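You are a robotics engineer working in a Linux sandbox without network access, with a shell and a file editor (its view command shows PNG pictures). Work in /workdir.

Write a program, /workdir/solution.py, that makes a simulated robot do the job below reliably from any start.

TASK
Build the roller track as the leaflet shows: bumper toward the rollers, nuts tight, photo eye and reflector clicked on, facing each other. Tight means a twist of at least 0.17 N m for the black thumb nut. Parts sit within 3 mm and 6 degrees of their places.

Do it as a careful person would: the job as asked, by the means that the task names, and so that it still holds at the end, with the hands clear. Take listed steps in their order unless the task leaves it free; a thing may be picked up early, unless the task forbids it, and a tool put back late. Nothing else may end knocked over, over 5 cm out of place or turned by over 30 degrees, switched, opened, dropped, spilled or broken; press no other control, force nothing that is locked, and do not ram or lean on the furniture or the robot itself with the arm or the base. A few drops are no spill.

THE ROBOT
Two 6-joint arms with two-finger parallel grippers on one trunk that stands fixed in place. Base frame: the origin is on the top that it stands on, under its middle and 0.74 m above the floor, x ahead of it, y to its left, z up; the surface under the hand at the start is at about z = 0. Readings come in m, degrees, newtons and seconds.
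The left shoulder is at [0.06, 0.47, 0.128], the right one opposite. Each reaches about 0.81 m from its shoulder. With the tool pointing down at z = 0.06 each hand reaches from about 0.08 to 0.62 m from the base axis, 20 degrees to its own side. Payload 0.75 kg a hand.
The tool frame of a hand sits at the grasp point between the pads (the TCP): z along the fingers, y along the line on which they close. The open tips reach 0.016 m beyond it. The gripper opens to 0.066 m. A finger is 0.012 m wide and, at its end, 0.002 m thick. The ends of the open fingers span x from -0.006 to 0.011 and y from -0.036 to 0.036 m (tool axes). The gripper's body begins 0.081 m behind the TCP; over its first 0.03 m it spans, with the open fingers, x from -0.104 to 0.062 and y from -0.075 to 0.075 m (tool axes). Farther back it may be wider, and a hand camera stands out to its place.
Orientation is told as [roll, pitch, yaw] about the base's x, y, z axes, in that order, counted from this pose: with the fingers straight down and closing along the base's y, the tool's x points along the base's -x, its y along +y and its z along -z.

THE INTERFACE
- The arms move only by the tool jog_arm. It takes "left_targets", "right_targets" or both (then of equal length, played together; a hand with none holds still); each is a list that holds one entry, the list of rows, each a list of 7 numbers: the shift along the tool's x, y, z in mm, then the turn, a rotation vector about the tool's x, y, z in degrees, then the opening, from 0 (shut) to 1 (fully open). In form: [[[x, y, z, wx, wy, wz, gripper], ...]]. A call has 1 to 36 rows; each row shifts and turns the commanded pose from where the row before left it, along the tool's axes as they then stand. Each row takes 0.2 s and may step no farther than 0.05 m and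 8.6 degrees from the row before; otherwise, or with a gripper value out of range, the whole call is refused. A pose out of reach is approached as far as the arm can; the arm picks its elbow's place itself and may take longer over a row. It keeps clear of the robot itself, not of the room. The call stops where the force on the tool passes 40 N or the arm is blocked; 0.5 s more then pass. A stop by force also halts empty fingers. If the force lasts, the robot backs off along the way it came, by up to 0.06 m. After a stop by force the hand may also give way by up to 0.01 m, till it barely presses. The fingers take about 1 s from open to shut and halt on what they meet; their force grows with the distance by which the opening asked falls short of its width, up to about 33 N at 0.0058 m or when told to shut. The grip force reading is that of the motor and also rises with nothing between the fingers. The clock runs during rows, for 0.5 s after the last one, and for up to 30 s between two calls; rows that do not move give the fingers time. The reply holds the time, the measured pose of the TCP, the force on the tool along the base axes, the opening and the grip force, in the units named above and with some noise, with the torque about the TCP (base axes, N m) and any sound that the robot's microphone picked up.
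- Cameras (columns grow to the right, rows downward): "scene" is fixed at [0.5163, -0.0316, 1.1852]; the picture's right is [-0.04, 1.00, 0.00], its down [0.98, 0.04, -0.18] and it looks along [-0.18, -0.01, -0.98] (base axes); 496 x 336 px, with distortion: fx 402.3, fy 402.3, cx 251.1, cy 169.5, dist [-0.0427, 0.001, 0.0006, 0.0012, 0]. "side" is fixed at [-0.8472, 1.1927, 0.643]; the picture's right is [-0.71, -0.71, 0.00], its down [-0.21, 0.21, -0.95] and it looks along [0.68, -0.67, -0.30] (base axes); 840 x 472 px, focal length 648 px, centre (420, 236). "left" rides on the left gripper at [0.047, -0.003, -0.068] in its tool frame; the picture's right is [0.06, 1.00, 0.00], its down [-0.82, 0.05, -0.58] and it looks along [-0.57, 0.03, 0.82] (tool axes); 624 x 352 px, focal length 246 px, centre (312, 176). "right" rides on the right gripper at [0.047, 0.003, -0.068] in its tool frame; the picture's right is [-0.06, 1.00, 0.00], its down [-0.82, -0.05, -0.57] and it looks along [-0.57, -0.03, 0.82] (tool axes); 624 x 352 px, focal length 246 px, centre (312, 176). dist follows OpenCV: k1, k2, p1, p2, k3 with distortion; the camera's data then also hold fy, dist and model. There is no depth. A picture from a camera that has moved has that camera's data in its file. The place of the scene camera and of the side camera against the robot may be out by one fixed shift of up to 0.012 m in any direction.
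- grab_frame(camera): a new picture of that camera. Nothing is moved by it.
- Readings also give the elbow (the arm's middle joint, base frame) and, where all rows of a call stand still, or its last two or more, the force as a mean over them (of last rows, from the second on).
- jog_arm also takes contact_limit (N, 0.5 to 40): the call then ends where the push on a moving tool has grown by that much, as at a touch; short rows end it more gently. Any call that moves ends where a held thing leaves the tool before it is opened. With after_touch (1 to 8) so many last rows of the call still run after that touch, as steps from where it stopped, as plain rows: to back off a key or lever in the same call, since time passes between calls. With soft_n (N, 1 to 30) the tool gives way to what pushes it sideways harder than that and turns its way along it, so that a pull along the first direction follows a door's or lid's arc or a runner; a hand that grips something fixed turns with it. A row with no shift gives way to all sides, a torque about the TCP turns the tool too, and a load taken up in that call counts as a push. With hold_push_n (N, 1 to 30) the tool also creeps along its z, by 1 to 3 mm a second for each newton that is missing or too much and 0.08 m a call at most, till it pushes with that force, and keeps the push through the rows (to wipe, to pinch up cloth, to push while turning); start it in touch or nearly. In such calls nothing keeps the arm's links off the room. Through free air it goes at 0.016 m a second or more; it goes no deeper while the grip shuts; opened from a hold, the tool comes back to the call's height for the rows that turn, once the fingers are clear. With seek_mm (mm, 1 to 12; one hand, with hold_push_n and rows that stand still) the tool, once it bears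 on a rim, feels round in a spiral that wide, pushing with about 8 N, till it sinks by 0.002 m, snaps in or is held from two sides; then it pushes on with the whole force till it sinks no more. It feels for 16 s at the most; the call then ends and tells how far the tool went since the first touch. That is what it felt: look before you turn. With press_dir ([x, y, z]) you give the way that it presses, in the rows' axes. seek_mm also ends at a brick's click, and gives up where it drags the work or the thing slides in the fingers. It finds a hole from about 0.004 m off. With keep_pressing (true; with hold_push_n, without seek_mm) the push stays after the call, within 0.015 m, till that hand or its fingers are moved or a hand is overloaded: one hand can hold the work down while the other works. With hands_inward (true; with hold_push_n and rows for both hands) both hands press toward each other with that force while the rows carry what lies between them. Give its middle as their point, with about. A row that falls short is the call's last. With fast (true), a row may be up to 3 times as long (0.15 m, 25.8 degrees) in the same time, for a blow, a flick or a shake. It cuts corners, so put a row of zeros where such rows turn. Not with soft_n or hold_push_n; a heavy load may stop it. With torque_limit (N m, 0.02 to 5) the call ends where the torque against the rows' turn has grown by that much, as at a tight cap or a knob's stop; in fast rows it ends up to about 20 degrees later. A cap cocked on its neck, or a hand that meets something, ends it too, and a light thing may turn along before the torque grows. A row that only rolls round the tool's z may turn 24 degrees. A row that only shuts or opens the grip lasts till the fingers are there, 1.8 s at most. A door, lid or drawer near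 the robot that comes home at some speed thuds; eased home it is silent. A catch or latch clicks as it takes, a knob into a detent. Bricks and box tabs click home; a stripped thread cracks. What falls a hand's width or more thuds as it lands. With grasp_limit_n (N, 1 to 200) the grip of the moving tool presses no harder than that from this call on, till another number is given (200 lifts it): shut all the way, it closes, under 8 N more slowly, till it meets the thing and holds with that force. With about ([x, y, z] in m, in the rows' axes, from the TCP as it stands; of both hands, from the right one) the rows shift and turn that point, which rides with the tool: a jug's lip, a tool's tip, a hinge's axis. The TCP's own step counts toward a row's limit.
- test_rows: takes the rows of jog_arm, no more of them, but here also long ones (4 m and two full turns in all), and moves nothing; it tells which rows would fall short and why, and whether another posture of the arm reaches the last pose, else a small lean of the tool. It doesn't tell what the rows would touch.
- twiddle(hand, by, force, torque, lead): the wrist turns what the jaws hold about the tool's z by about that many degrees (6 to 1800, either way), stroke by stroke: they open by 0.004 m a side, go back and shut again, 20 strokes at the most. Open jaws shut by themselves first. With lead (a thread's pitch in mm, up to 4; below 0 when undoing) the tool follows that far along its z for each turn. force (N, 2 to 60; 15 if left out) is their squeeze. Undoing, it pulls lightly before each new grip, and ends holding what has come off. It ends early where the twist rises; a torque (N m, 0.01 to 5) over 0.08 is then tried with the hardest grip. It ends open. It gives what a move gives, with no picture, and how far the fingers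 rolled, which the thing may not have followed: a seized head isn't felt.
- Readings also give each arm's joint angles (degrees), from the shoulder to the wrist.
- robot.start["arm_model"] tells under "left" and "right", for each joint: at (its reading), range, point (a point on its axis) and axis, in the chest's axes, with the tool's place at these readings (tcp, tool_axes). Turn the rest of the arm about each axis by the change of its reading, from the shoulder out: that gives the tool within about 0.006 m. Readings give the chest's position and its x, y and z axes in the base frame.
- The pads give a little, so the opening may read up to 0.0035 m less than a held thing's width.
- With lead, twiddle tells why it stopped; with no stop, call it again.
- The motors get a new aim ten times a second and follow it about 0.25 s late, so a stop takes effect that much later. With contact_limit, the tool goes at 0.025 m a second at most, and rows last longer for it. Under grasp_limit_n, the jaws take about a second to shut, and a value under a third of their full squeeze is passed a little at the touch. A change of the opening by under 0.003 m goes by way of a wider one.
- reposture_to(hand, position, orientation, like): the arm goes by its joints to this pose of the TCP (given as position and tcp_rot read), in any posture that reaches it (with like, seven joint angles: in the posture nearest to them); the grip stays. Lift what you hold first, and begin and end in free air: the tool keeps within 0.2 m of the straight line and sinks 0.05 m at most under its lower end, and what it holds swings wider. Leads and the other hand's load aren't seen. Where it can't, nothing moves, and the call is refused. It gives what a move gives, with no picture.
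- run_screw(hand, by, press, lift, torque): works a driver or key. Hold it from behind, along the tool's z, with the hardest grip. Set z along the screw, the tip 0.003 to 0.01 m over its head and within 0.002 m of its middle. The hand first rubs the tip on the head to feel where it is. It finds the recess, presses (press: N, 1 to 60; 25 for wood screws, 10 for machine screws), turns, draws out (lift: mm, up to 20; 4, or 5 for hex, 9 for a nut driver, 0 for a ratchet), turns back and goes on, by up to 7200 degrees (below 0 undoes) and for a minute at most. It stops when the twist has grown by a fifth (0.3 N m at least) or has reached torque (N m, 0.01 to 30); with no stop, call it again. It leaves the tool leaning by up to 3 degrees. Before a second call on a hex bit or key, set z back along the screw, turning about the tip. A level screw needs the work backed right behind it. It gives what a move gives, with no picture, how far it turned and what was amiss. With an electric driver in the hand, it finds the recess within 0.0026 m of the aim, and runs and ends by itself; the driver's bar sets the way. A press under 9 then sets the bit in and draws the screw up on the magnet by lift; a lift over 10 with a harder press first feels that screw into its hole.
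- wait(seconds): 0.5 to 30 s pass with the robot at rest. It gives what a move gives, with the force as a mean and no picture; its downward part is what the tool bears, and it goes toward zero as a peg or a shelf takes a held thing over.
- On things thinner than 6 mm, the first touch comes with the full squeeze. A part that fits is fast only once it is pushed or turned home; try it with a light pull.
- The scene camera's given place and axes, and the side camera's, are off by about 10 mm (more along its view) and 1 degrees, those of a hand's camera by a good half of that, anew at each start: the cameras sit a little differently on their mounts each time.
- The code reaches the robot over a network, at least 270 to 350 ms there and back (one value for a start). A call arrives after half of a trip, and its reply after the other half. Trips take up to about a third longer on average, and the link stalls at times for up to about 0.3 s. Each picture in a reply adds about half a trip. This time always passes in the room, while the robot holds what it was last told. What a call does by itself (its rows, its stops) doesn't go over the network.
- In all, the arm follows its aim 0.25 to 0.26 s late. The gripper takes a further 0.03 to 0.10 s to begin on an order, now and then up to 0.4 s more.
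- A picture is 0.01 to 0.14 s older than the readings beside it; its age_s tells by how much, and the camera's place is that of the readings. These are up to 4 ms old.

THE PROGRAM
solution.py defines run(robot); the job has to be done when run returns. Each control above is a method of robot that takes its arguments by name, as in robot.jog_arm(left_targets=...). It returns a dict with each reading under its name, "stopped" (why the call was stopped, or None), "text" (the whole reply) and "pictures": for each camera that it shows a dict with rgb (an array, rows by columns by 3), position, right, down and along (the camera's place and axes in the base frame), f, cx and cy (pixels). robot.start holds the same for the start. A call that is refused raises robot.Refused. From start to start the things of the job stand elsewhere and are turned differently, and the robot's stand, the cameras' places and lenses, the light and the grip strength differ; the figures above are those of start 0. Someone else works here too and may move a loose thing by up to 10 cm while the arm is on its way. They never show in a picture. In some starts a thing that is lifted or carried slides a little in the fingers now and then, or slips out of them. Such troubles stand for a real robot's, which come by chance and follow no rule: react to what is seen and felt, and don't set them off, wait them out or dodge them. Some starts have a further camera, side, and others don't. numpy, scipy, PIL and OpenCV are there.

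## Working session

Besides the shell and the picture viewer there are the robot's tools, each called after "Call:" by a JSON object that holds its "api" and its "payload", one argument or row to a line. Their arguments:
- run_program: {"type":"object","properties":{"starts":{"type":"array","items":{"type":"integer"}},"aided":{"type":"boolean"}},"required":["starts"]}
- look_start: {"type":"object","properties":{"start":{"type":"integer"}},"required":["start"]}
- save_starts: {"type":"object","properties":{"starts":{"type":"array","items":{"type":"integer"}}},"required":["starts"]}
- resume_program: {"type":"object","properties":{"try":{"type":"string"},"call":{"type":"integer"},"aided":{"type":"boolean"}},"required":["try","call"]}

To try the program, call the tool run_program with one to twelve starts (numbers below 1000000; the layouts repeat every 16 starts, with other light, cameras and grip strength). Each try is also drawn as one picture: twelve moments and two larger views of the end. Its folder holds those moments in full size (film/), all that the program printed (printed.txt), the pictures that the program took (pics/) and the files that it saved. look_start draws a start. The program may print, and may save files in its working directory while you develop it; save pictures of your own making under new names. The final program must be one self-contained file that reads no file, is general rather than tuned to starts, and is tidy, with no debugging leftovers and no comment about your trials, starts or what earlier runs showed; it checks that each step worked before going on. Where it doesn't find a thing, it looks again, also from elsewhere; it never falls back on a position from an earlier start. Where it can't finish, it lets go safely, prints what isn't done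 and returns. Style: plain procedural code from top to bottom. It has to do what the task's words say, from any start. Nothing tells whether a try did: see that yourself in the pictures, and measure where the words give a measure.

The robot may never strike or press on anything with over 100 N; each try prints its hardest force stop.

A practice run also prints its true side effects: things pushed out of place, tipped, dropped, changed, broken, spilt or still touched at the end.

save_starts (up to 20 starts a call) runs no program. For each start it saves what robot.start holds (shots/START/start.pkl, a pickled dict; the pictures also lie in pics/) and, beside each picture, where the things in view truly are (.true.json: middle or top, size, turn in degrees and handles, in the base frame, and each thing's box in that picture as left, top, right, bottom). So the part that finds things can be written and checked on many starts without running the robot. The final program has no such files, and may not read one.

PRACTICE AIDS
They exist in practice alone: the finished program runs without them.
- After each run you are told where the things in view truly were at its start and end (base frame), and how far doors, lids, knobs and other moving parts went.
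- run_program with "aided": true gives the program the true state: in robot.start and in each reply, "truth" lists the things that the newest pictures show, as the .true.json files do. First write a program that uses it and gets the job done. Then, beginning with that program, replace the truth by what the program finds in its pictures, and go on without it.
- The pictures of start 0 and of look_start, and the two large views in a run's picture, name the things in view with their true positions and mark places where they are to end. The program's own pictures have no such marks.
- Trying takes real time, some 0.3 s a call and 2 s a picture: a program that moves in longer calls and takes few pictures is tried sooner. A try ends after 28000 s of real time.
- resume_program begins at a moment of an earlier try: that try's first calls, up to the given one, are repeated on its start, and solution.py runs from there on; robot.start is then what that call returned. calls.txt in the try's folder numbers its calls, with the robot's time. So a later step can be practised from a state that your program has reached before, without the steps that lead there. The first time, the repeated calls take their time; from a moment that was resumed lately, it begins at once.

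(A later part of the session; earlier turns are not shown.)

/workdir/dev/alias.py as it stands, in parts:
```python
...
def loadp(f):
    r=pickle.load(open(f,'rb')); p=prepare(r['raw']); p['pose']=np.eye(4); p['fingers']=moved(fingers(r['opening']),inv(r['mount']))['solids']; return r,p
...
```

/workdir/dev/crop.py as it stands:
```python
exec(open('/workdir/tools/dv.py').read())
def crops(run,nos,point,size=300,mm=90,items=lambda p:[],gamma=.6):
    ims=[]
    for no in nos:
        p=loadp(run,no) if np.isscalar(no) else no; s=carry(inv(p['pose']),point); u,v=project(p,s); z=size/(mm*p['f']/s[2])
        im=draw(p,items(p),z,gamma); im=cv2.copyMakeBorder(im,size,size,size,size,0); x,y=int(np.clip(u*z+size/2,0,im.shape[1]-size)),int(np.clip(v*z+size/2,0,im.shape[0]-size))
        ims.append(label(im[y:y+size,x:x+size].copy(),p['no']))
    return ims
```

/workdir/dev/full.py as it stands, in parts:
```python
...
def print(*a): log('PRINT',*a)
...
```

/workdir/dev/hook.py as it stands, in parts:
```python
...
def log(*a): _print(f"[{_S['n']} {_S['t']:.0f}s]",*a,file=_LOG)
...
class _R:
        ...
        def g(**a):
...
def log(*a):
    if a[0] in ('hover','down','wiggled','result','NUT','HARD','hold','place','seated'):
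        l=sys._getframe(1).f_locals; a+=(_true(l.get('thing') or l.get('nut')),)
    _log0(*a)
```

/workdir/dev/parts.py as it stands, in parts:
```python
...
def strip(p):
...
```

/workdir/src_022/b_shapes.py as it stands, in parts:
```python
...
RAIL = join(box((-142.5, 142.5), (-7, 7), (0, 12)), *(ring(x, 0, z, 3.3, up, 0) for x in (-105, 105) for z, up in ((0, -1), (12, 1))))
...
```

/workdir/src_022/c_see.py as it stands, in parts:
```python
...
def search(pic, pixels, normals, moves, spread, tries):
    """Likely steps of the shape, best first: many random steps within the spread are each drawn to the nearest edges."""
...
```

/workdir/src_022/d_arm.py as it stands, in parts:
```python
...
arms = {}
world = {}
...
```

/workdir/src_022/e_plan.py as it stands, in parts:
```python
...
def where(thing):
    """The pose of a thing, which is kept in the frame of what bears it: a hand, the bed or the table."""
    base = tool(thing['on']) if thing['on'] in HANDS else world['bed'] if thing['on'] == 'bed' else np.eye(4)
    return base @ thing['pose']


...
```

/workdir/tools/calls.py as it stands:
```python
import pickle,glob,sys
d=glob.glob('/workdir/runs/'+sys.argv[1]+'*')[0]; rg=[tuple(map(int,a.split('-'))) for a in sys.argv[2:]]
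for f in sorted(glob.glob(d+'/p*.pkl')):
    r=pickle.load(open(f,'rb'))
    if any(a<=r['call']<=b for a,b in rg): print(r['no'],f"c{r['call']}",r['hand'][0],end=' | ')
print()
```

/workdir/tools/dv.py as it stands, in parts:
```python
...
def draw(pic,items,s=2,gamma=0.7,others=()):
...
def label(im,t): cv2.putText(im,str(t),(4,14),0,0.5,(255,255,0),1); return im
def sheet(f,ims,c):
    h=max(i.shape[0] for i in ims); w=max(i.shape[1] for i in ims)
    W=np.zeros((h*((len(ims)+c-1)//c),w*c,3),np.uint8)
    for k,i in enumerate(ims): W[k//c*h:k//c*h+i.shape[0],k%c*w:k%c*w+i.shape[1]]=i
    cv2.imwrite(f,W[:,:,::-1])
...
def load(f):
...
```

```bash
cd /workdir && python - <<'E'
import re,glob,numpy as np,collections
S=collections.defaultdict(list); G=[]
for f in sorted(glob.glob('runs/022_*/log.txt')):
    kind=None
    for l in open(f):
        m=re.search(r'===== fit the (.*) cpu',l)
        if m: kind=m[1]
        m=re.search(r'seated (\d+) \[([^\]]*)\]',l)
        if m: v=np.array(m[2].split(),float).reshape(2,3); S[kind].append((f[9:16],int(m[1]),np.abs(v[:,:2]).max(),v[:,2].min(),v[:,2].max()))
        m=re.search(r'at grip \[([^\]]*)\]',l)
        if m: G.append((f[9:16],kind,*np.array(m[1].split(),float)[:3]))
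for k,v in S.items():
    a=np.array([x[2:] for x in v]); print(k,len(v),'xy max',np.sort(a[:,0])[-4:],'zmin',a[:,1].min(),'zmax',np.sort(a[:,2])[-5:])
z=np.array([g[4] for g in G]); print(np.percentile(z,[2,5,25,50,75,95,100])); print([g for g in G if g[4]<-2])
E
grep -h ROLLED runs/022_*/log.txt | awk '{print $6}' | sort -n | awk '{a[NR]=$1} END{print a[1],a[2],a[3],a[4],a[5],a[6],a[int(NR/2)],a[NR],NR}'; grep -h HARD runs/022_*/log.txt | cut -c1-150 | head -70
```

```text
strip 20 xy max [0.88 1.02 1.07 1.09] zmin -0.83 zmax [0.65 0.73 0.77 0.86 0.89]
orange roller 20 xy max [1.11 1.28 1.29 1.42] zmin -0.69 zmax [0.5  0.57 0.9  1.1  1.82]
steel roller 59 xy max [1.49 1.57 1.59 1.77] zmin -1.05 zmax [1.1  1.3  1.54 1.71 2.06]
end stop 10 xy max [1.63 1.81 2.2  2.25] zmin -0.72 zmax [0.71 0.89 0.91 1.02 1.25]
rail 20 xy max [2.35 2.63 3.25 4.03] zmin -0.85 zmax [ 1.38  1.61  2.6   3.61 13.06]
nut 39 xy max [1.63 2.04 2.06 6.45] zmin 3.73 zmax [7.81 8.49 8.66 9.21 9.8 ]
photo eye 12 xy max [1.05 1.11 1.2  1.53] zmin -4.89 zmax [-0.43 -0.39 -0.31 -0.2   0.06]
reflector 21 xy max [0.85 0.88 0.97 0.98] zmin -2.56 zmax [-0.16 -0.07 -0.06  0.04  0.3 ]
[-5.8248 -4.153  -0.21    0.25    0.7175  1.55    2.23  ]
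[('start80', 'orange roller', np.float64(-0.05), np.float64(0.19), np.float64(-2.04)), ('start80', 'nut', np.float64(-0.2), np.float64(0.19), np.float64(-5.13)), ('start81', 'nut', np.float64(-0.26), np.float64(0.38), np.float64(-4.45)), ('start82', 'nut', np.float64(-1.9), np.float64(-0.59), np.float64(-7.84)), ('start83', 'nut', np.float64(2.34), np.float64(-3.78), np.float64(-3.45)), ('start84', 'nut', np.float64(-1.58), np.float64(0.41), np.float64(-5.85)), ('start84', 'nut', np.float64(-1.67), np.float64(0.29), np.float64(-5.79)), ('start84', 'nut', np.float64(-0.0), np.float64(-0.31), np.float64(-5.47)), ('start84', 'nut', np.float64(-1.61), np.float64(-0.98), np.float64(-5.94)), ('start84', 'nut', np.float64(-0.88), np.float64(0.44), np.float64(-5.87)), ('start84', 'nut', np.float64(-1.09), np.float64(1.17), np.float64(-5.93)), ('start85', 'orange roller', np.float64(-0.81), np.float64(1.71), np.float64(-2.62)), ('start85', 'nut', np.float64(0.08), np.float64(-0.56), np.float64(-2.37)), ('start86', 'steel roller', np.float64(1.16), np.float64(1.54), np.float64(-5.54)), ('start86', 'steel roller', np.float64(0.91), np.float64(-0.35), np.float64(-2.18)), ('start86', 'nut', np.float64(-0.05), np.float64(-0.94), np.float64(-2.54)), ('start86', 'reflector', np.float64(0.35), np.float64(-1.93), np.float64(-4.19)), ('start95', 'nut', np.float64(-0.69), np.float64(-0.08), np.float64(-5.73))]
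1.4 15.6 20.8 21.1 21.6 21.6 22.4 23.5 280
[472 992s] HARD 0.0 [ 0.    0.05  0.04  0.03  0.05  0.06  0.01 -0.01  0.02] 21.3 [ 8.6 10.1 -3.6] [-1.24  1.47 -0.24] 
[489 1016s] HARD 0.0 [ 0.    0.05  0.01  0.03  0.06 -0.02  0.03  0.03  0.04] 22.8 [6.6 8.  0.9] [0.28 1.15 0.21] 
[504 1037s] HARD 0.02 [0.   0.04 0.06 0.06 0.11 0.18 0.24 0.38] 21.3 [11.4 11.7  0.3] [-0.53  1.06  0.16] 
[594 1208s] HARD 0.0 [ 0.    0.03  0.04  0.07  0.05  0.03  0.07  0.2   0.16 -0.02] 21.8 [ 3.8  9.2 -1.6] [-1.19  0.88  0.35] TRUE-est [ 0.  -0.4 -1.2]
[604 1222s] HARD 0.03 [0.   0.12 0.08 0.36] 21.4 [ -5.1 -11.8  -0.1] [-0.73 -0.03  0.2 ] TRUE-est [ 0.1 -0.5 -0.5] yaw -29 tilt 0
[690 1394s] HARD 0.02 [0.   0.02 0.03 0.11 0.06 0.11 0.07 0.36] 21.3 [ 3.2 -4.   0.8] [ 0.42  0.7  -0.16] TRUE-est [ 0.4 -0.4 -0.8] yaw 12 tilt 0
[767 1552s] HARD 0.08 [ 0.   -0.05 -0.05 -0.09 -0.03 -0.03 -0.08 -0.06 -0.06] 21.3 [ 1.9 -3.5 -0.3] [ 0.63  0.18 -0.27] 
[781 1574s] HARD 0.0 [ 0.    0.1   0.06  0.    0.05 -0.02  0.03  0.07  0.03  0.09] 23.0 [ 1.6 -9.1  3.5] [-2.15  0.61  1.22] 
[794 1592s] HARD 0.0 [0.   0.   0.08 0.11 0.09 0.09 0.19 0.28] 21.3 [-2.4  2.3  0.1] [-0.62  0.86  0.27] 
[441 942s] HARD 0.04 [ 0.   -0.04 -0.02  0.    0.03  0.19  0.24  0.38] 21.3 [-5.3 -7.5 -0.1] [-0.55  0.25 -0.31] TRUE-est [ 0.5 -0.4 -0.7] yaw 16 tilt
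[525 1117s] HARD 0.05 [0.   0.42] 21.3 [ 0.7 -3.8  7.6] [-0.66 -0.82  2.26] 
[615 1305s] HARD 0.04 [ 0.   -0.03  0.    0.01  0.05  0.07  0.26  0.12  0.01  0.47] 21.3 [ 5.2 -6.1 -1.5] [ 0.18  0.46 -0.1 ] TRUE-est [ 1.2  0.1 -0.8
[696 1476s] HARD 0.0 [ 0.    0.03  0.02  0.05  0.03  0.08  0.06  0.1  -0.02  0.05] 21.3 [  2.  -11.5  -0.6] [-1.7  -0.24 -0.12] 
[712 1500s] HARD 0.0 [ 0.    0.03 -0.01  0.11  0.08  0.09  0.07  0.06  0.1   0.09  0.05] 21.3 [ 0.4 -7.6 -4.4] [-0.83  0.1  -0.63] 
[725 1520s] HARD 0.09 [ 0.   -0.09 -0.02 -0.03 -0.11  0.17  0.27  0.36] 21.3 [-1.1 -3.9 -4.8] [-0.37  0.72  0.58] 
[436 928s] HARD 0.0 [ 0.    0.1   0.03  0.05 -0.01  0.06  0.05  0.08  0.04  0.06] 21.1 [17.8 23.7  1.1] [ 0.09 -0.36  0.82] TRUE-est [ 0.  -0.7  0.1] 
[452 952s] HARD 0.03 [ 0.    0.01  0.01  0.02 -0.03  0.    0.    0.02  0.01] 22.2 [20.6 25.8 -0.5] [-1.13 -0.38  0.71] TRUE-est [ 0.  -0.8 -0.3] yaw -
[468 976s] HARD 0.04 [ 0.    0.04  0.    0.01 -0.02  0.03 -0.02 -0.01 -0.02] 22.700000000000003 [21.5 27.4 -0.2] [-1.97  0.31  0.67] TRUE-est [ 0.   0
[483 997s] HARD 0.03 [0.   0.01 0.09 0.15 0.24 0.33] 21.3 [8.3 9.1 0.8] [ 0.34  1.57 -1.03] TRUE-est [ 1.  -0.1 -1.7] yaw 40 tilt 0
[560 1149s] HARD 0.0 [ 0.   -0.02  0.02  0.04  0.03  0.09  0.07  0.04  0.04  0.1 ] 22.9 [  4.3 -16.5  -0.5] [1.91 0.08 0.82] 
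[575 1172s] HARD 0.0 [ 0.    0.03  0.05  0.02 -0.03  0.07  0.07  0.01  0.  ] 22.1 [ 2.4 -8.6 -3.6] [-0.17 -0.19 -0.43] 
[587 1190s] HARD 0.04 [0.   0.02 0.01 0.02 0.02 0.05 0.3 ] 22.599999999999998 [-0.5 -4.3 -1.6] [-0.18  0.08  0.07] 
[695 1421s] HARD 0.05 [ 0.    0.01 -0.05 -0.03 -0.02  0.    0.04  0.14  0.06  0.14] 22.9 [  9.7 -12.1  -2.2] [ 1.39 -0.38 -1.65] 
[702 1431s] HARD 0.03 [0.   0.46] 21.4 [-9.5 10.2  0.3] [ 0.34 -0.67  1.01] 
[786 1611s] HARD 0.08 [ 0.   -0.02 -0.01 -0.05 -0.01 -0.03 -0.05 -0.08 -0.11] 22.700000000000003 [ 2.5 -8.5  0. ] [ 0.09  0.6  -0.17] TRUE-est [0.6 0.
[800 1632s] HARD 0.0 [ 0.    0.13  0.01  0.09 -0.03 -0.01  0.07  0.06  0.    0.1 ] 21.1 [ 1.6 -5.2 -3.8] [0.23 0.63 1.49] TRUE-est [ 0.7  0.3 -1. ] ya
[814 1654s] HARD 0.07 [ 0.   -0.05 -0.08 -0.07  0.03  0.01  0.02 -0.08  0.02] 22.700000000000003 [ 2.6 -9.6  0.3] [1.1  0.73 1.66] TRUE-est [ 0.6  0.2
[829 1677s] HARD 0.0 [ 0.   -0.06 -0.04  0.08  0.1   0.06  0.07  0.01  0.03  0.  ] 21.3 [  2.8 -12.3  -0.3] [1.74 0.78 0.61] TRUE-est [ 0.7  0.3 -0.7]
[838 1691s] HARD 0.02 [0.   0.1  0.04 0.07 0.29] 22.2 [ -1.2   2.1 -12.3] [-0.13  1.05 -0.46] TRUE-est [ 0.7  0.3 -1.4] yaw -123 tilt 0
[456 950s] HARD 0.0 [0.   0.38] 21.2 [-10.2 -11.9  -3.9] [-0.15 -0.71  1.04] 
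[540 1114s] HARD 0.0 [ 0.   -0.02  0.41] 21.2 [ -6.2 -11.1   1. ] [ 0.72 -0.82  1.67] TRUE-est [-0.1 -0.6 -1.3] yaw 119 tilt 0
[626 1289s] HARD 0.06 [ 0.   -0.01 -0.02  0.    0.06  0.3 ] 22.700000000000003 [  9.3 -12.    0.6] [-1.38 -0.61 -0.45] TRUE-est [-0.  -0.1 -1.3] yaw 4
[716 1478s] HARD 0.0 [0.   0.43] 21.2 [-6.3 10.3 -3.2] [-0.74 -0.33  0.6 ] 
[570 1246s] HARD 0.0 [0.   0.03 0.05 0.11 0.21 0.26 0.26 0.16 0.13 0.32] 21.2 [6.  4.6 1. ] [-0.51  0.11  1.08] 
[822 1800s] HARD 0.0 [0.   0.06 0.07 0.   0.02 0.12 0.16 0.1  0.13 0.19 0.32] 21.4 [3.7 7.  3. ] [-0.06 -0.09  1.23] 
[485 1032s] HARD 0.07 [0.   0.08 0.02 0.15 0.42] 17.3 [  5.    6.  -10.8] [-5.61 -0.84  0.82] 
[574 1208s] HARD 0.0 [ 0.    0.01  0.01  0.04  0.05  0.04 -0.04  0.01  0.12] 22.8 [ 7.2 11.1  0. ] [ 0.37  0.29 -0.51] 
[586 1225s] HARD 0.04 [0.   0.02 0.14 0.22 0.3 ] 21.4 [2.6 4.  0.9] [-0.27  0.06 -0.33] 
[684 1422s] HARD 0.0 [ 0.    0.01  0.   -0.05  0.03  0.07  0.02  0.1   0.19  0.24] 21.4 [ 0.5 -3.8  0.2] [ 0.92 -1.42  0.79] TRUE-est [ 0.6  0.3 -1.3]
[694 1435s] HARD 0.02 [0.   0.29] 21.4 [-5.9  7.   3.3] [-0.22  0.89  0.7 ] TRUE-est [ 0.6  0.3 -0.5] yaw -71 tilt 0
[814 1669s] HARD 0.0 [ 0.    0.05  0.    0.    0.1  -0.01  0.08  0.07  0.08  0.07] 22.8 [  4.4 -11.2  -4. ] [ 0.55 -1.54  0.38] TRUE-est [ 0.5  0.2 -0
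[828 1690s] HARD 0.0 [ 0.   -0.03  0.05 -0.06  0.05  0.01  0.1  -0.01  0.04 -0.02] 21.1 [  5.1 -11.8  -2.1] [-0.12 -0.25  0.48] TRUE-est [ 0.4  0.2 -0
[845 1714s] HARD 0.0 [ 0.   -0.01  0.04  0.1   0.11  0.03  0.03  0.01  0.18  0.11  0.2 ] 22.4 [-5.   7.3  2.3] [ 0.52 -0.78  1.53] TRUE-est [ 0.4  0.2
[853 1724s] HARD 0.0 [0.   0.38] 21.1 [-3.1  2.4 -4.5] [ 0.55 -0.36  0.4 ] TRUE-est [ 0.5  0.2 -0.7] yaw -172 tilt 0
[563 1778s] HARD 0.0 [ 0.    0.02 -0.02  0.03  0.06  0.07  0.08  0.07  0.06] 22.8 [ 8.2 10.6 -1.9] [-0.82  1.09 -0.56] TRUE-est [-0.   0.3 -0.6] yaw 1
[578 1800s] HARD 0.02 [0.   0.   0.02 0.03 0.02 0.03 0.   0.09 0.12 0.14] 21.6 [17.8 20.4  1.9] [ 0.46 -0.05  0.69] TRUE-est [-0.   0.3 -1.9] yaw 27 t
[587 1813s] HARD 0.0 [0.   0.21 0.1  0.29] 21.4 [-4.3 -6.   0.8] [0.23 0.33 0.21] TRUE-est [-0.   0.3 -1.4] yaw 13 tilt 0
[679 1989s] HARD 0.0 [0.   0.24 0.23 0.14 0.23 0.51] 21.4 [2.3 3.9 0.5] [-0.63  0.37  0.85] 
[771 2175s] HARD 0.05 [ 0.   -0.06  0.    0.05  0.24  0.31] 22.3 [ 1.1 -2.1  0.8] [-0.22 -0.89  1.68] 
[859 2354s] HARD 0.06 [0.   0.47] 21.4 [-2.4  1.4  5.2] [-0.55  0.46  1.98] TRUE-est [-0.  -0.7 -1.2] yaw -178 tilt 0
[468 988s] HARD 0.03 [ 0.   -0.07 -0.05  0.03  0.01  0.03 -0.05  0.1   0.05  0.3 ] 21.2 [6.8 9.5 0.1] [-1.41 -0.14 -1.46] 
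[550 1163s] HARD 0.0 [ 0.   -0.03 -0.06  0.09  0.08  0.38] 21.4 [ 1.8  2.8 -4.7] [-0.29 -1.35 -1.33] TRUE-est [-0.2  1.1 -0.8] yaw 176 tilt 0
[628 1322s] HARD 0.03 [ 0.    0.01  0.    0.03  0.01 -0.01  0.06  0.04  0.01] 22.700000000000003 [  9.9 -18.3  -0.2] [-2.01 -0.16 -0.25] 
[641 1343s] HARD 0.0 [ 0.    0.08  0.07  0.04  0.02  0.01  0.04 -0.02  0.  ] 21.4 [  6.4 -13.5  -5.8] [-1.18 -0.84 -0.57] 
[654 1362s] HARD 0.06 [ 0.   -0.05  0.07  0.    0.22  0.12  0.02  0.43] 21.2 [  7.  -15.9   2.7] [-0.45 -0.3   0.49] 
[795 1589s] HARD 0.0 [ 0.   -0.01  0.09  0.04  0.06  0.06] 21.4 [-1.4 11.6 -0.3] [-0.35 -1.4   1.17] TRUE-est [-1.1 -1.1 -0.1] yaw -159 tilt 0
[805 1603s] HARD 0.05 [ 0.    0.01  0.01 -0.04 -0.07] 21.4 [-0.3 10.7 -9.2] [ 1.14 -0.54 -0.55] TRUE-est [-0.2 -1.4 -0.4] yaw 122 tilt 0
[815 1618s] HARD 0.05 [ 0.    0.05 -0.02 -0.02  0.02] 22.3 [-1.2 11.5 -0.1] [ 0.13 -0.71  0.95] TRUE-est [-0.4 -1.7 -0.6] yaw 41 tilt 0
[825 1631s] HARD 0.02 [ 0.    0.06  0.02 -0.02  0.02] 22.8 [-0.5 10.6 -0.3] [ 0.22 -0.83 -0.2 ] TRUE-est [-0.4 -1.8 -0.5] yaw -37 tilt 0
[835 1645s] HARD 0.04 [ 0.    0.03 -0.01  0.01  0.  ] 22.1 [ 0.1 10.4 -0.2] [ 0.47 -0.49 -0.52] TRUE-est [-0.4 -0.8 -0.2] yaw -113 tilt 0
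[843 1657s] HARD 0.03 [0.   0.   0.24 0.33] 21.4 [-0.2  6.   0.4] [ 0.85 -0.64  0.86] TRUE-est [-0.5 -1.  -0.7] yaw -159 tilt 0
[459 1007s] HARD 0.06 [0.   0.44] 22.599999999999998 [ -9.8 -12.2  -3.1] [-0.13 -0.55  1.17] 
[550 1186s] HARD 0.0 [0.   0.48] 21.8 [ -4.8 -12.4  -1.7] [-0.23 -0.47  1.79] TRUE-est [-0.   0.7 -1.8] yaw -126 tilt 0
[642 1369s] HARD 0.03 [0.   0.29] 21.4 [-10.9  11.9  -0.7] [-1.2   0.57  1.77] TRUE-est [-0.1 -1.  -1.5] yaw 27 tilt 0
[726 1546s] HARD 0.01 [0.  0.4] 21.2 [-7.5 13.  -0.4] [-1.52 -0.81  0.87] 
[466 1035s] HARD 0.01 [0.   0.42] 21.6 [-3.5 -5.   1.2] [ 0.09 -1.56  2.78] 
[553 1213s] HARD 0.0 [0.   0.39] 21.3 [ -4.1 -11.9   1.7] [ 0.22 -0.48  1.45] 
[648 1396s] HARD 0.0 [0.   0.29] 23.0 [-4.6  6.  -3.1] [-0.32 -0.99  0.6 ] TRUE-est [ 0.4  0.2 -0.5] yaw 14 tilt 0
[734 1561s] HARD 0.08 [ 0.   -0.08 -0.06  0.02 -0.08 -0.1   0.04 -0.04 -0.06] 21.3 [-0.5 -0.9 -2.5] [-0.03 -0.61 -0.4 ] TRUE-est [0.4 0.1 0.2] yaw -16
[748 1582s] HARD 0.02 [ 0.   -0.07  0.05  0.04  0.02  0.01  0.04  0.01  0.03] 22.700000000000003 [ 2.  -6.9  3.6] [-0.3  -1.26  0.7 ] TRUE-est [ 0.4  
```

```bash
cd /workdir && python - <<'E'
import re,glob,numpy as np
np.set_printoptions(precision=1,suppress=True,linewidth=200)
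for f in sorted(glob.glob('runs/022_*/log.txt')):
    cur=None
    for l in open(f):
        if 'STROKES' in l: cur=dict(h=l.split()[3][0],arc=int(l.split()[5])-int(l.split()[4]),tot=0,gaps=[],tots=[],hard=0,stop='')
        if cur is None: continue
        m=re.search(r'ROLLED ([\d.]+) \S+ ([\d.]+)',l)
        if m: cur['tot']+=float(m[1]); cur['stop']+='!'*(float(m[2])<21.2)
        if 'torque_limit' in l and 'stopped' in l: cur['stop']+='S'
        m=re.search(r'NUT (\w+) \S+ \[([^\]]*)\]',l)
        if m: cur['gaps'].append(float(m[2].split()[2])); cur['tots'].append(cur['tot']+cur['hard'])
        m=re.search(r'HARD \S+ \[([^\]]*)\]',l)
        if m:
            t=np.array(m[1].split(),float); cur['hard']+=sum(8 if x>.08 else 20 for x in t[:-1])
        if 'CHECKPOINT' in l or 'PRINT' in l:
            g,t=np.array(cur['gaps']),np.array(cur['tots'])/360
            print(f[14:16],cur['h'],cur['arc'],f"run {cur['tot']/360:.2f} hard {cur['hard']/360:.2f} total {t[-1]:.2f}",cur['stop'],'gap-left',g-(t[-1]-t)); cur=None
E
```

```text
80 r 300 run 5.00 hard 1.18 total 6.18  gap-left [-0.8 -0.8 -0.8 -0.8 -0.7 -0.6 -0.7 -0.1 -0.   0.3]
80 r 300 run 5.77 hard 0.57 total 6.34  gap-left [-1.1 -0.5 -0.3 -0.1  0.   0.1 -0.2  0.1 -0.5  0.1]
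80 l 300 run 5.83 hard 0.32 total 6.16  gap-left [-0.1 -0.2 -0.1 -0.1 -0.2 -0.2  0.1 -0.1  0.6]
80 l 300 run 5.00 hard 1.17 total 6.17  gap-left [-0.8 -0.5 -0.5 -0.5 -0.5 -0.7 -0.6  0.4  0.5 -0.1]
81 r 300 run 5.83 hard 0.32 total 6.16  gap-left [-0.2  0.3  0.3  0.5  0.1 -0.2  0.2 -0.1  0. ]
81 r 300 run 6.67 hard 0.06 total 6.72 S! gap-left [-0.6 -0.1  0.3  0.4  0.3  0.3  0.1  0.6  0.7  0.5]
81 l 300 run 5.83 hard 0.43 total 6.27  gap-left [-0.  -0.4 -0.3 -0.4 -0.2 -0.2 -0.  -0.2 -0.3]
81 l 300 run 5.00 hard 1.21 total 6.21  gap-left [-0.9 -0.9 -1.  -1.  -0.9 -0.8 -0.9  0.5  0.9  0.6]
82 r 300 run 4.57 hard 1.53 total 6.11  gap-left [-1.4 -1.3 -1.2 -1.2 -1.  -1.1 -1.1 -0.3  0.9  1.1  0.7]
82 l 300 run 5.00 hard 1.24 total 6.24  gap-left [-0.5 -0.5 -0.5 -0.5 -0.6 -0.6 -0.5 -1.1 -0.5 -0.8]
82 l 300 run 5.83 hard 0.52 total 6.36  gap-left [-0.5 -0.6 -0.5  0.8  0.6  0.1  0.3 -0.   1.1  0.7]
82 l 300 run 4.17 hard 1.98 total 6.14  gap-left [-1.1 -1.2 -1.2 -1.1 -1.  -1.2 -0.   0.5  0.5  0.7  0.2]
83 r 300 run 6.67 hard 0.06 total 6.72 S gap-left [-0.3  0.   0.1  0.6  0.8  0.8  0.   0.4  0.5  0.3]
83 r 300 run 6.64 hard 0.11 total 6.76 S gap-left [0.1 0.  0.  0.3 0.2 0.3 0.3 0.3 0.7 0.8]
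83 l 300 run 5.83 hard 0.28 total 6.11  gap-left [-0.3 -0.3 -0.3  0.1  0.1  0.1  0.5  0.5 -0.2]
83 l 300 run 6.60 hard 0.06 total 6.65 S gap-left [-0.2  0.2  0.3  0.6  0.3  0.6  0.3  0.3  0.8  0.7]
84 r 300 run 6.67 hard 0.30 total 6.97  gap-left [-0.9  0.   0.2  0.2  0.3  0.4  0.4  0.2  0.3 -0.2]
84 r 300 run 5.83 hard 0.39 total 6.22  gap-left [ 0.   0.4  0.4  0.5  0.5  0.4  0.3  0.4 -0.2]
85 r 300 run 6.47 hard 0.19 total 6.66 S! gap-left [-0.1  0.2  0.3  0.3  0.2  0.2  0.   0.2  0.2  0.2]
85 r 300 run 5.59 hard 0.60 total 6.19  gap-left [ 0.  -0.2 -0.1  0.1 -0.1 -0.3 -0.2 -0.2 -0.9 -0.2]
85 l 300 run 5.83 hard 0.49 total 6.32  gap-left [-0.5 -0.3 -0.3  0.   0.2  0.2  0.4  0.3 -0.5 -1.3]
85 l 300 run 4.82 hard 1.41 total 6.24  gap-left [-0.6 -0.7 -0.9 -1.1 -1.2 -1.  -0.9 -0.3  0.   0.1 -0.6]
86 r 300 run 5.83 hard 0.98 total 6.81 S! gap-left [-0.6 -0.1 -0.2 -0.1 -0.  -0.2 -0.3  0.2  0.8  0.8  0.2]
86 r 300 run 6.41 hard 0.14 total 6.55 S gap-left [-0.6 -0.2 -0.2  0.3  0.6  0.4  0.3  0.3  0.6  0.2]
86 l 300 run 5.83 hard 0.24 total 6.08  gap-left [0.2 0.3 0.3 0.4 0.2 0.4 0.3 0.5 0.4]
86 l 300 run 6.48 hard 0.06 total 6.54 S gap-left [-0.1 -0.   0.1  0.2  0.2  0.2  0.3  0.3  0.6  0.5]
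92 r 300 run 5.61 hard 0.47 total 6.08  gap-left [-1.3 -1.7 -1.5 -1.7 -1.7 -0.9 -0.1 -0.2 -0.1]
92 r 300 run 5.83 hard 0.24 total 6.08  gap-left [ 0.3  0.1 -0.   0.1  0.2  0.2  0.3  0.  -0.5]
92 l 300 run 5.00 hard 1.21 total 6.21  gap-left [-0.3 -0.2 -0.2 -0.3 -0.3 -0.4 -0.4 -0.1  0.1  0.4]
92 l 110 run 4.89 hard 1.27 total 6.16  gap-left [-1.1 -0.6 -0.9 -0.8 -0.7 -0.8 -0.8 -0.6 -0.7 -0.6 -0.8 -0.6 -0.6 -0.5 -0.5 -0.6 -0.7 -0.1  0.3  0.4  0.3  0.1  0.3]
93 r 300 run 6.67 hard 0.06 total 6.72 S gap-left [-0.3  0.7  1.2  1.3  1.3  1.3  1.3  1.   1.2  0.6]
93 r 300 run 6.67 hard 0.06 total 6.72 S gap-left [0.3 0.9 1.  1.  0.9 0.9 0.4 0.4 1.2 0.7]
93 l 300 run 6.67 hard 0.06 total 6.72 S gap-left [-0.8 -0.2  0.3  0.5  0.5  0.5  0.7  0.8  0.9 -0.6]
93 l 300 run 6.67 hard 0.06 total 6.72 S gap-left [-0.7  0.4  0.6  0.7  0.8  0.6  0.9  0.8  0.9 -0.8]
95 r 300 run 6.67 hard 0.06 total 6.72 S gap-left [0.6 1.6 2.  2.  2.  1.6 1.7 2.  2.4 1.2]
95 r 300 run 6.67 hard 0.06 total 6.72 S! gap-left [0.4 0.8 0.9 0.9 0.8 0.7 0.7 0.8 1.  1. ]
95 l 300 run 6.29 hard 0.06 total 6.34 S gap-left [-0.6  0.   0.7  1.   1.   0.5  0.9  0.3 -0.1 -0.5]
95 l 300 run 5.00 hard 1.16 total 6.16  gap-left [ 0.3 -0.2 -0.2 -0.6 -0.6 -0.8 -0.9 -0.   0.4  0.1]
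```

```bash
cd /workdir && python - <<'E'
import re,glob,numpy as np
for f in sorted(glob.glob('runs/022_*/log.txt')):
    L=[l for l in open(f) if 'BED m' not in l and 'hold_at' not in l]
    for i,l in enumerate(L):
        m=re.search(r'===== fit the (.*) cpu',l)
        if m: kind=m[1]
        m=re.search(r'seated (\d+) \[([^\]]*)\]',l)
        if m:
            v=np.array(m[2].split(),float).reshape(2,3)-[0,0,6*(kind=='nut')]
            if np.abs(v[:,:2]).max()>2.5 or v[:,2].max()>2.4:
                print(f[14:16],kind)
                for x in L[i-4:i+3]:
                    if re.search('place|hover|down|wiggled|seated|result|PRINT|at grip',x): print('    ',x.strip()[:150])
E
```

```text
81 rail
     [336 740s] place 1.2066293639907768 30 lean 0.06183448017151865 TRUE-est [ 3.3 -1.9 -0.4] yaw -12 tilt 0
     [344 752s] hover ['left'] [ 0.16  0.26 31.91  0.16 -0.31 32.46] TRUE-est [ 1.7  0.2 -0.3] yaw -1 tilt 1
     [346 754s] down 28 [-3.4  -0.5  24.46 -3.42  0.25 21.56] TRUE-est [ 4.2  0.6 -3.1] yaw 0 tilt 0
     [347 757s] seated 2 [-4.02 -0.63  3.61 -4.03 -1.18  1.99] [-1.8 -1.7 15.2] TRUE-est [ 5.6  0.1 -2.9] yaw -1 tilt 0
     [350 761s] result [-0.17  0.11 -0.03 -0.17 -0.21  1.03] [ 0.05 -0.29 -0.09] TRUE-est [ 1.6 -0.7 -0.6] yaw -1 tilt 0
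81 nut
     [451 970s] place 0.34443228971689643 39.2 lean 0.15226507079510118
     [456 983s] hover ['right'] [ 0.17  0.43 21.19  0.17  0.43 21.19]
     [458 984s] down 16 [ 1.79  0.29 10.03  1.79  0.29 10.03]
     [459 986s] seated 2 [ 1.51 -0.42  9.8   1.51 -0.42  9.8 ] [-1.2 -1.8 19.4]
     [462 990s] result [-1.02  0.48 -0.7  -1.02  0.48 -0.7 ] [-0.02  0.1   0.01]
82 nut
     [721 1478s] place 2.691388569964782 39.2 lean 49.98282617869624 TRUE-est [-2.9  0.1  1.2] yaw -148 tilt 89
     [729 1494s] hover ['right'] [ 0.74  0.1  17.02  0.74  0.1  17.02] TRUE-est [2.  0.3 1.5] yaw -99 tilt 1
     [731 1495s] down 16 [-0.68  0.08 10.53 -0.68  0.08 10.53] TRUE-est [1.5 0.3 1. ] yaw -99 tilt 1
     [732 1497s] seated 2 [-0.95  0.08  8.49 -0.95  0.08  8.49] [-1.1 -6.2  2. ] TRUE-est [1.7 0.3 1. ] yaw -99 tilt 1
     [735 1500s] result [-0.26  0.14  1.11 -0.26  0.14  1.11] [ 0.24 -0.2   0.  ] TRUE-est [ 0.9  1.  -1. ] yaw -101 tilt 0
83 rail
     [365 770s] place 1.060188885323823 30 lean 0.06894725309466306 TRUE-est [ 1.1  6.1 -1.3] yaw 90 tilt 0
     [370 781s] hover ['left'] [-0.27  0.1  31.42 -0.27 -0.39 30.57] TRUE-est [ 0.1 -0.1 -0.1] yaw -1 tilt 1
     [372 783s] down 28 [-2.34 -0.63 23.17 -2.34 -0.09 22.35] TRUE-est [ 2.1  0.1 -1.9] yaw 0 tilt 1
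     [373 786s] seated 2 [-2.62 -0.25  2.6  -2.63  0.38  1.03] [ 1.1 -3.4 14.6] TRUE-est [ 2.4  0.7 -1.9] yaw -1 tilt 0
     [376 789s] result [-0.42 -0.46  1.73 -0.43  0.56  2.38] [ 0.04 -0.18  0.28] TRUE-est [ 0.5  0.7 -2.2] yaw -1 tilt 0
84 nut
     [648 1423s] hover ['right'] [ 0.26  0.7  19.88  0.26  0.7  19.88] TRUE-est [-0.6  1.5  4.6] yaw -69 tilt 14
     [650 1425s] down 16 [-2.29  0.08 11.9  -2.29  0.08 11.9 ] TRUE-est [-0.2  2.1  4.6] yaw -65 tilt 12
     [651 1427s] seated 2 [-6.45  0.12  9.21 -6.45  0.12  9.21] [-2.2 -1.  10.7] TRUE-est [1.9 1.1 6.3] yaw -57 tilt 15
85 rail
     [355 787s] place 1.931358530193934 30 lean 0.01099177953520112 TRUE-est [ 0.8  0.6 -2.4] yaw -125 tilt 2
     [363 799s] hover ['left'] [-0.59 -0.35 31.22 -0.58 -0.43 32.16] TRUE-est [0.6 0.9 0.2] yaw -179 tilt 1
     [365 801s] down 28 [-3.99 -0.57 22.12 -3.99 -0.38 21.89] TRUE-est [ 5.   0.9 -1.1] yaw -179 tilt 1
     [366 804s] seated 2 [-3.25 -0.71  0.3  -3.25 -0.63  1.61] [ 2.  -3.4 16.7] TRUE-est [ 4.2  1.1 -1.1] yaw -179 tilt 0
     [369 807s] result [-0.62  0.24  1.41 -0.62 -0.16  2.15] [-0.05 -0.2   0.11] TRUE-est [ 1.6  0.4 -1.9] yaw -179 tilt 0
86 nut
     [598 1845s] place 0.37493236372752875 39.2 lean 0.18809487070528663
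     [604 1859s] hover ['right'] [-0.41  0.42 20.28 -0.41  0.42 20.28]
     [606 1860s] down 16 [1.92 0.21 9.07 1.92 0.21 9.07]
     [607 1862s] seated 2 [1.63 0.32 8.66 1.63 0.32 8.66] [ 1.9  0.8 13. ]
     [610 1866s] result [-0.64  0.52  0.33 -0.64  0.52  0.33] [-0.27 -0.06 -0.  ]
92 rail
     [352 756s] place 4.031842037172536 30 lean 22.544411699813708 TRUE-est [ 0.2 -0.8 -0.3] yaw 87 tilt 7
     [360 768s] hover ['right'] [ 0.29 -0.19 32.46  0.29  0.25 32.56] TRUE-est [0.7 0.7 0.4] yaw 179 tilt 0
     [362 769s] down 28 [-0.43  0.8  21.86 -0.38  1.35 26.16] TRUE-est [ 0.3 -0.3  0.9] yaw 179 tilt 2
     [364 777s] wiggled 28 [-1.05  0.87 20.24 -1.    0.97 24.69] TRUE-est [ 0.9 -0.1  1.4] yaw 179 tilt 3
     [365 780s] seated 2 [-1.4   0.6  10.29 -1.38  1.1  13.06] [-1.3 -2.8 27.2] TRUE-est [1.4 1.  4.2] yaw 179 tilt 7
     [368 784s] result [-0.13  0.29  1.47 -0.12 -0.43 -0.16] [0.01 0.45 0.2 ] TRUE-est [ 0.2  1.9 15.2] yaw 179 tilt 7
```

```bash
cd /workdir && grep -n -A34 "^\[352 756s\] place" runs/022_start92/log.txt | cut -c1-170; python tools/calls.py 022_start92 360-400
```

```text
276:[352 756s] place 4.031842037172536 30 lean 22.544411699813708 TRUE-est [ 0.2 -0.8 -0.3] yaw 87 tilt 7
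277-[354 760s]   p104 BED m0.53 n919 [-0.09 -0.03  0.86  0.16  0.03  0.02] sd [0.2 0.2 0.4 0.3 0.2 0.1] 0.1s
278-[356 763s]   p105 BED m0.59 n339 [-0.24  0.35 -0.03  0.07 -0.01 -0.15] sd [0.1 0.3 0.4 0.3 0.2 0.1] 0.0s
279-[360 768s]   hold_at 4 [0.3 0.3 0.6]
280-[360 768s] hover ['right'] [ 0.29 -0.19 32.46  0.29  0.25 32.56] TRUE-est [0.7 0.7 0.4] yaw 179 tilt 0
281-[362 769s]   p106 BED m0.58 n241 [ 0.17  0.06 -0.25  0.05 -0.06 -0.12] sd [0.1 0.2 0.3 0.4 0.2 0.1] 0.0s
282-[362 769s] down 28 [-0.43  0.8  21.86 -0.38  1.35 26.16] TRUE-est [ 0.3 -0.3  0.9] yaw 179 tilt 2
283-[364 777s]   p107 BED m0.57 n256 [-0.11  0.16  0.08  0.04 -0.04 -0.03] sd [0.1 0.2 0.3 0.4 0.2 0.1] 0.0s
284-[364 777s] wiggled 28 [-1.05  0.87 20.24 -1.    0.97 24.69] TRUE-est [ 0.9 -0.1  1.4] yaw 179 tilt 3
285-[365 780s] seated 2 [-1.4   0.6  10.29 -1.38  1.1  13.06] [-1.3 -2.8 27.2] TRUE-est [1.4 1.  4.2] yaw 179 tilt 7
286-[368 784s]   p108 BED m0.48 n884 [-0.11  0.21  0.01  0.04  0.02  0.04] sd [0.2 0.2 0.4 0.3 0.3 0.1] 0.1s
287-[368 784s] result [-0.13  0.29  1.47 -0.12 -0.43 -0.16] [0.01 0.45 0.2 ] TRUE-est [ 0.2  1.9 15.2] yaw 179 tilt 7
288-[368 784s] CHECKPOINT 13
289-[368 784s] ===== fit the rail cpu 64
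290-[368 784s] PLAN rail left 0.6950088630559352 False False [307.13 401.57  13.14] lean 1.9518774699087171 x 3.1999999999936
291-[371 791s] hold 0.0 30 pegs 0 TRUE-est [ 2.7 -2.2 -0.5] yaw 1 tilt 0
292-[372 793s]   hold_at 0 [ 0.   0.3 -0.7]
293-[373 795s] at grip [ 0.62  0.35  0.96 -0.02  0.28 -0.02]
294-[374 796s] closed 13.0 14
295-[375 798s] place 1.7217370644614958 30 lean 0.08414116508852089 TRUE-est [ 2.5 -0.6 -0.7] yaw 1 tilt 0
296-[377 802s]   p110 BED m0.50 n701 [ 0.54  0.53 -0.46  0.14  0.03  0.1 ] sd [0.4 0.2 0.3 0.3 0.3 0.2] 0.1s
297-[379 804s]   p111 BED m0.43 n392 [ 0.26 -0.26 -0.21  0.06  0.06 -0.07] sd [0.4 0.3 0.4 0.3 0.2 0.1] 0.0s
298-[382 808s]   hold_at 3 [-0.4  0.4 -1.4]
299-[382 808s] hover ['left'] [-0.35  0.06 31.11 -0.35  0.44 30.58] TRUE-est [0.4 0.9 0.1] yaw 0 tilt 0
300-[384 810s]   p112 BED m0.52 n322 [ 0.1  -0.4  -0.28 -0.01  0.04  0.01] sd [0.5 0.3 0.4 0.4 0.2 0.1] 0.0s
301-[384 810s] down 28 [ 0.62  0.51 19.14  0.62  0.74 19.42] TRUE-est [-0.6 -0.5 -0.4] yaw 0 tilt 1
302-[385 813s] seated 2 [ 0.52 -0.21  1.38  0.52 -0.03  1.2 ] [ 1.8 -3.8 12.3] TRUE-est [ 0.5  0.2 -0.4] yaw 0 tilt 1
303-[388 816s]   p113 BED m0.51 n773 [ 0.12  0.48  0.17 -0.    0.03 -0.02] sd [0.4 0.2 0.3 0.3 0.3 0.1] 0.1s
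304-[388 816s] result [-0.39 -0.01  0.41 -0.39  0.02  1.34] [ 0.05 -0.25  0.01] TRUE-est [1.4 0.  0. ] yaw 0 tilt 2
305-[388 816s] CHECKPOINT 14
306-[388 816s] ===== fit the nut cpu 65
307-[388 816s] PLAN nut right 0.3246045773553006 False False [467.68 -86.07   6.25] lean 12.87808949283276 x 0.816305823377829
308-[391 840s] hold 0.0 39.2 pegs 0 
309-[392 842s]   hold_at 0 [-0.5  0.  -1.1]
310-[393 844s] at grip [-0.15 -0.25  0.04  0.03  0.25  0.21]
106 c362 r | 107 c364 r | 108 c368 r | 109 c371 l | 110 c377 l | 111 c379 l | 112 c384 l | 113 c388 l | 114 c391 r | 115 c397 r | 116 c399 r | 
```

```bash
cd /workdir && cat > dev/tmp.py <<'E'
exec(open('/workdir/dev/crop.py').read())
a,w,k=pickle.load(open('/workdir/runs/022_start92/ck_14.pkl','rb')); world.update(w); arms.update(a)
rails=[t for t in w['things'] if t['kind']=='rail']
ims=[]
for no in (108,110,113,115):
    p=loadp('022_start92',no); ims.append(label(draw(p,[(RAIL,where(t)) for t in rails],1),no))
sheet('/workdir/v/a.png',ims,2)
for n in ('13','14','15'):
    a,w,k=pickle.load(open(f'/workdir/runs/022_start92/ck_{n}.pkl','rb')); print([(t['centre'],t['tilt']) for t in w['truth'] if 'rail' in t['name']])
E
python dev/tmp.py
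```

```text
[([0.297, 0.403, 0.014], 0), ([0.221, -0.127, 0.06], 7)]
[([0.213, 0.001, 0.045], 2), ([0.221, -0.127, 0.06], 7)]
[([0.213, 0.001, 0.044], 3), ([0.22, -0.129, 0.044], 0)]
```

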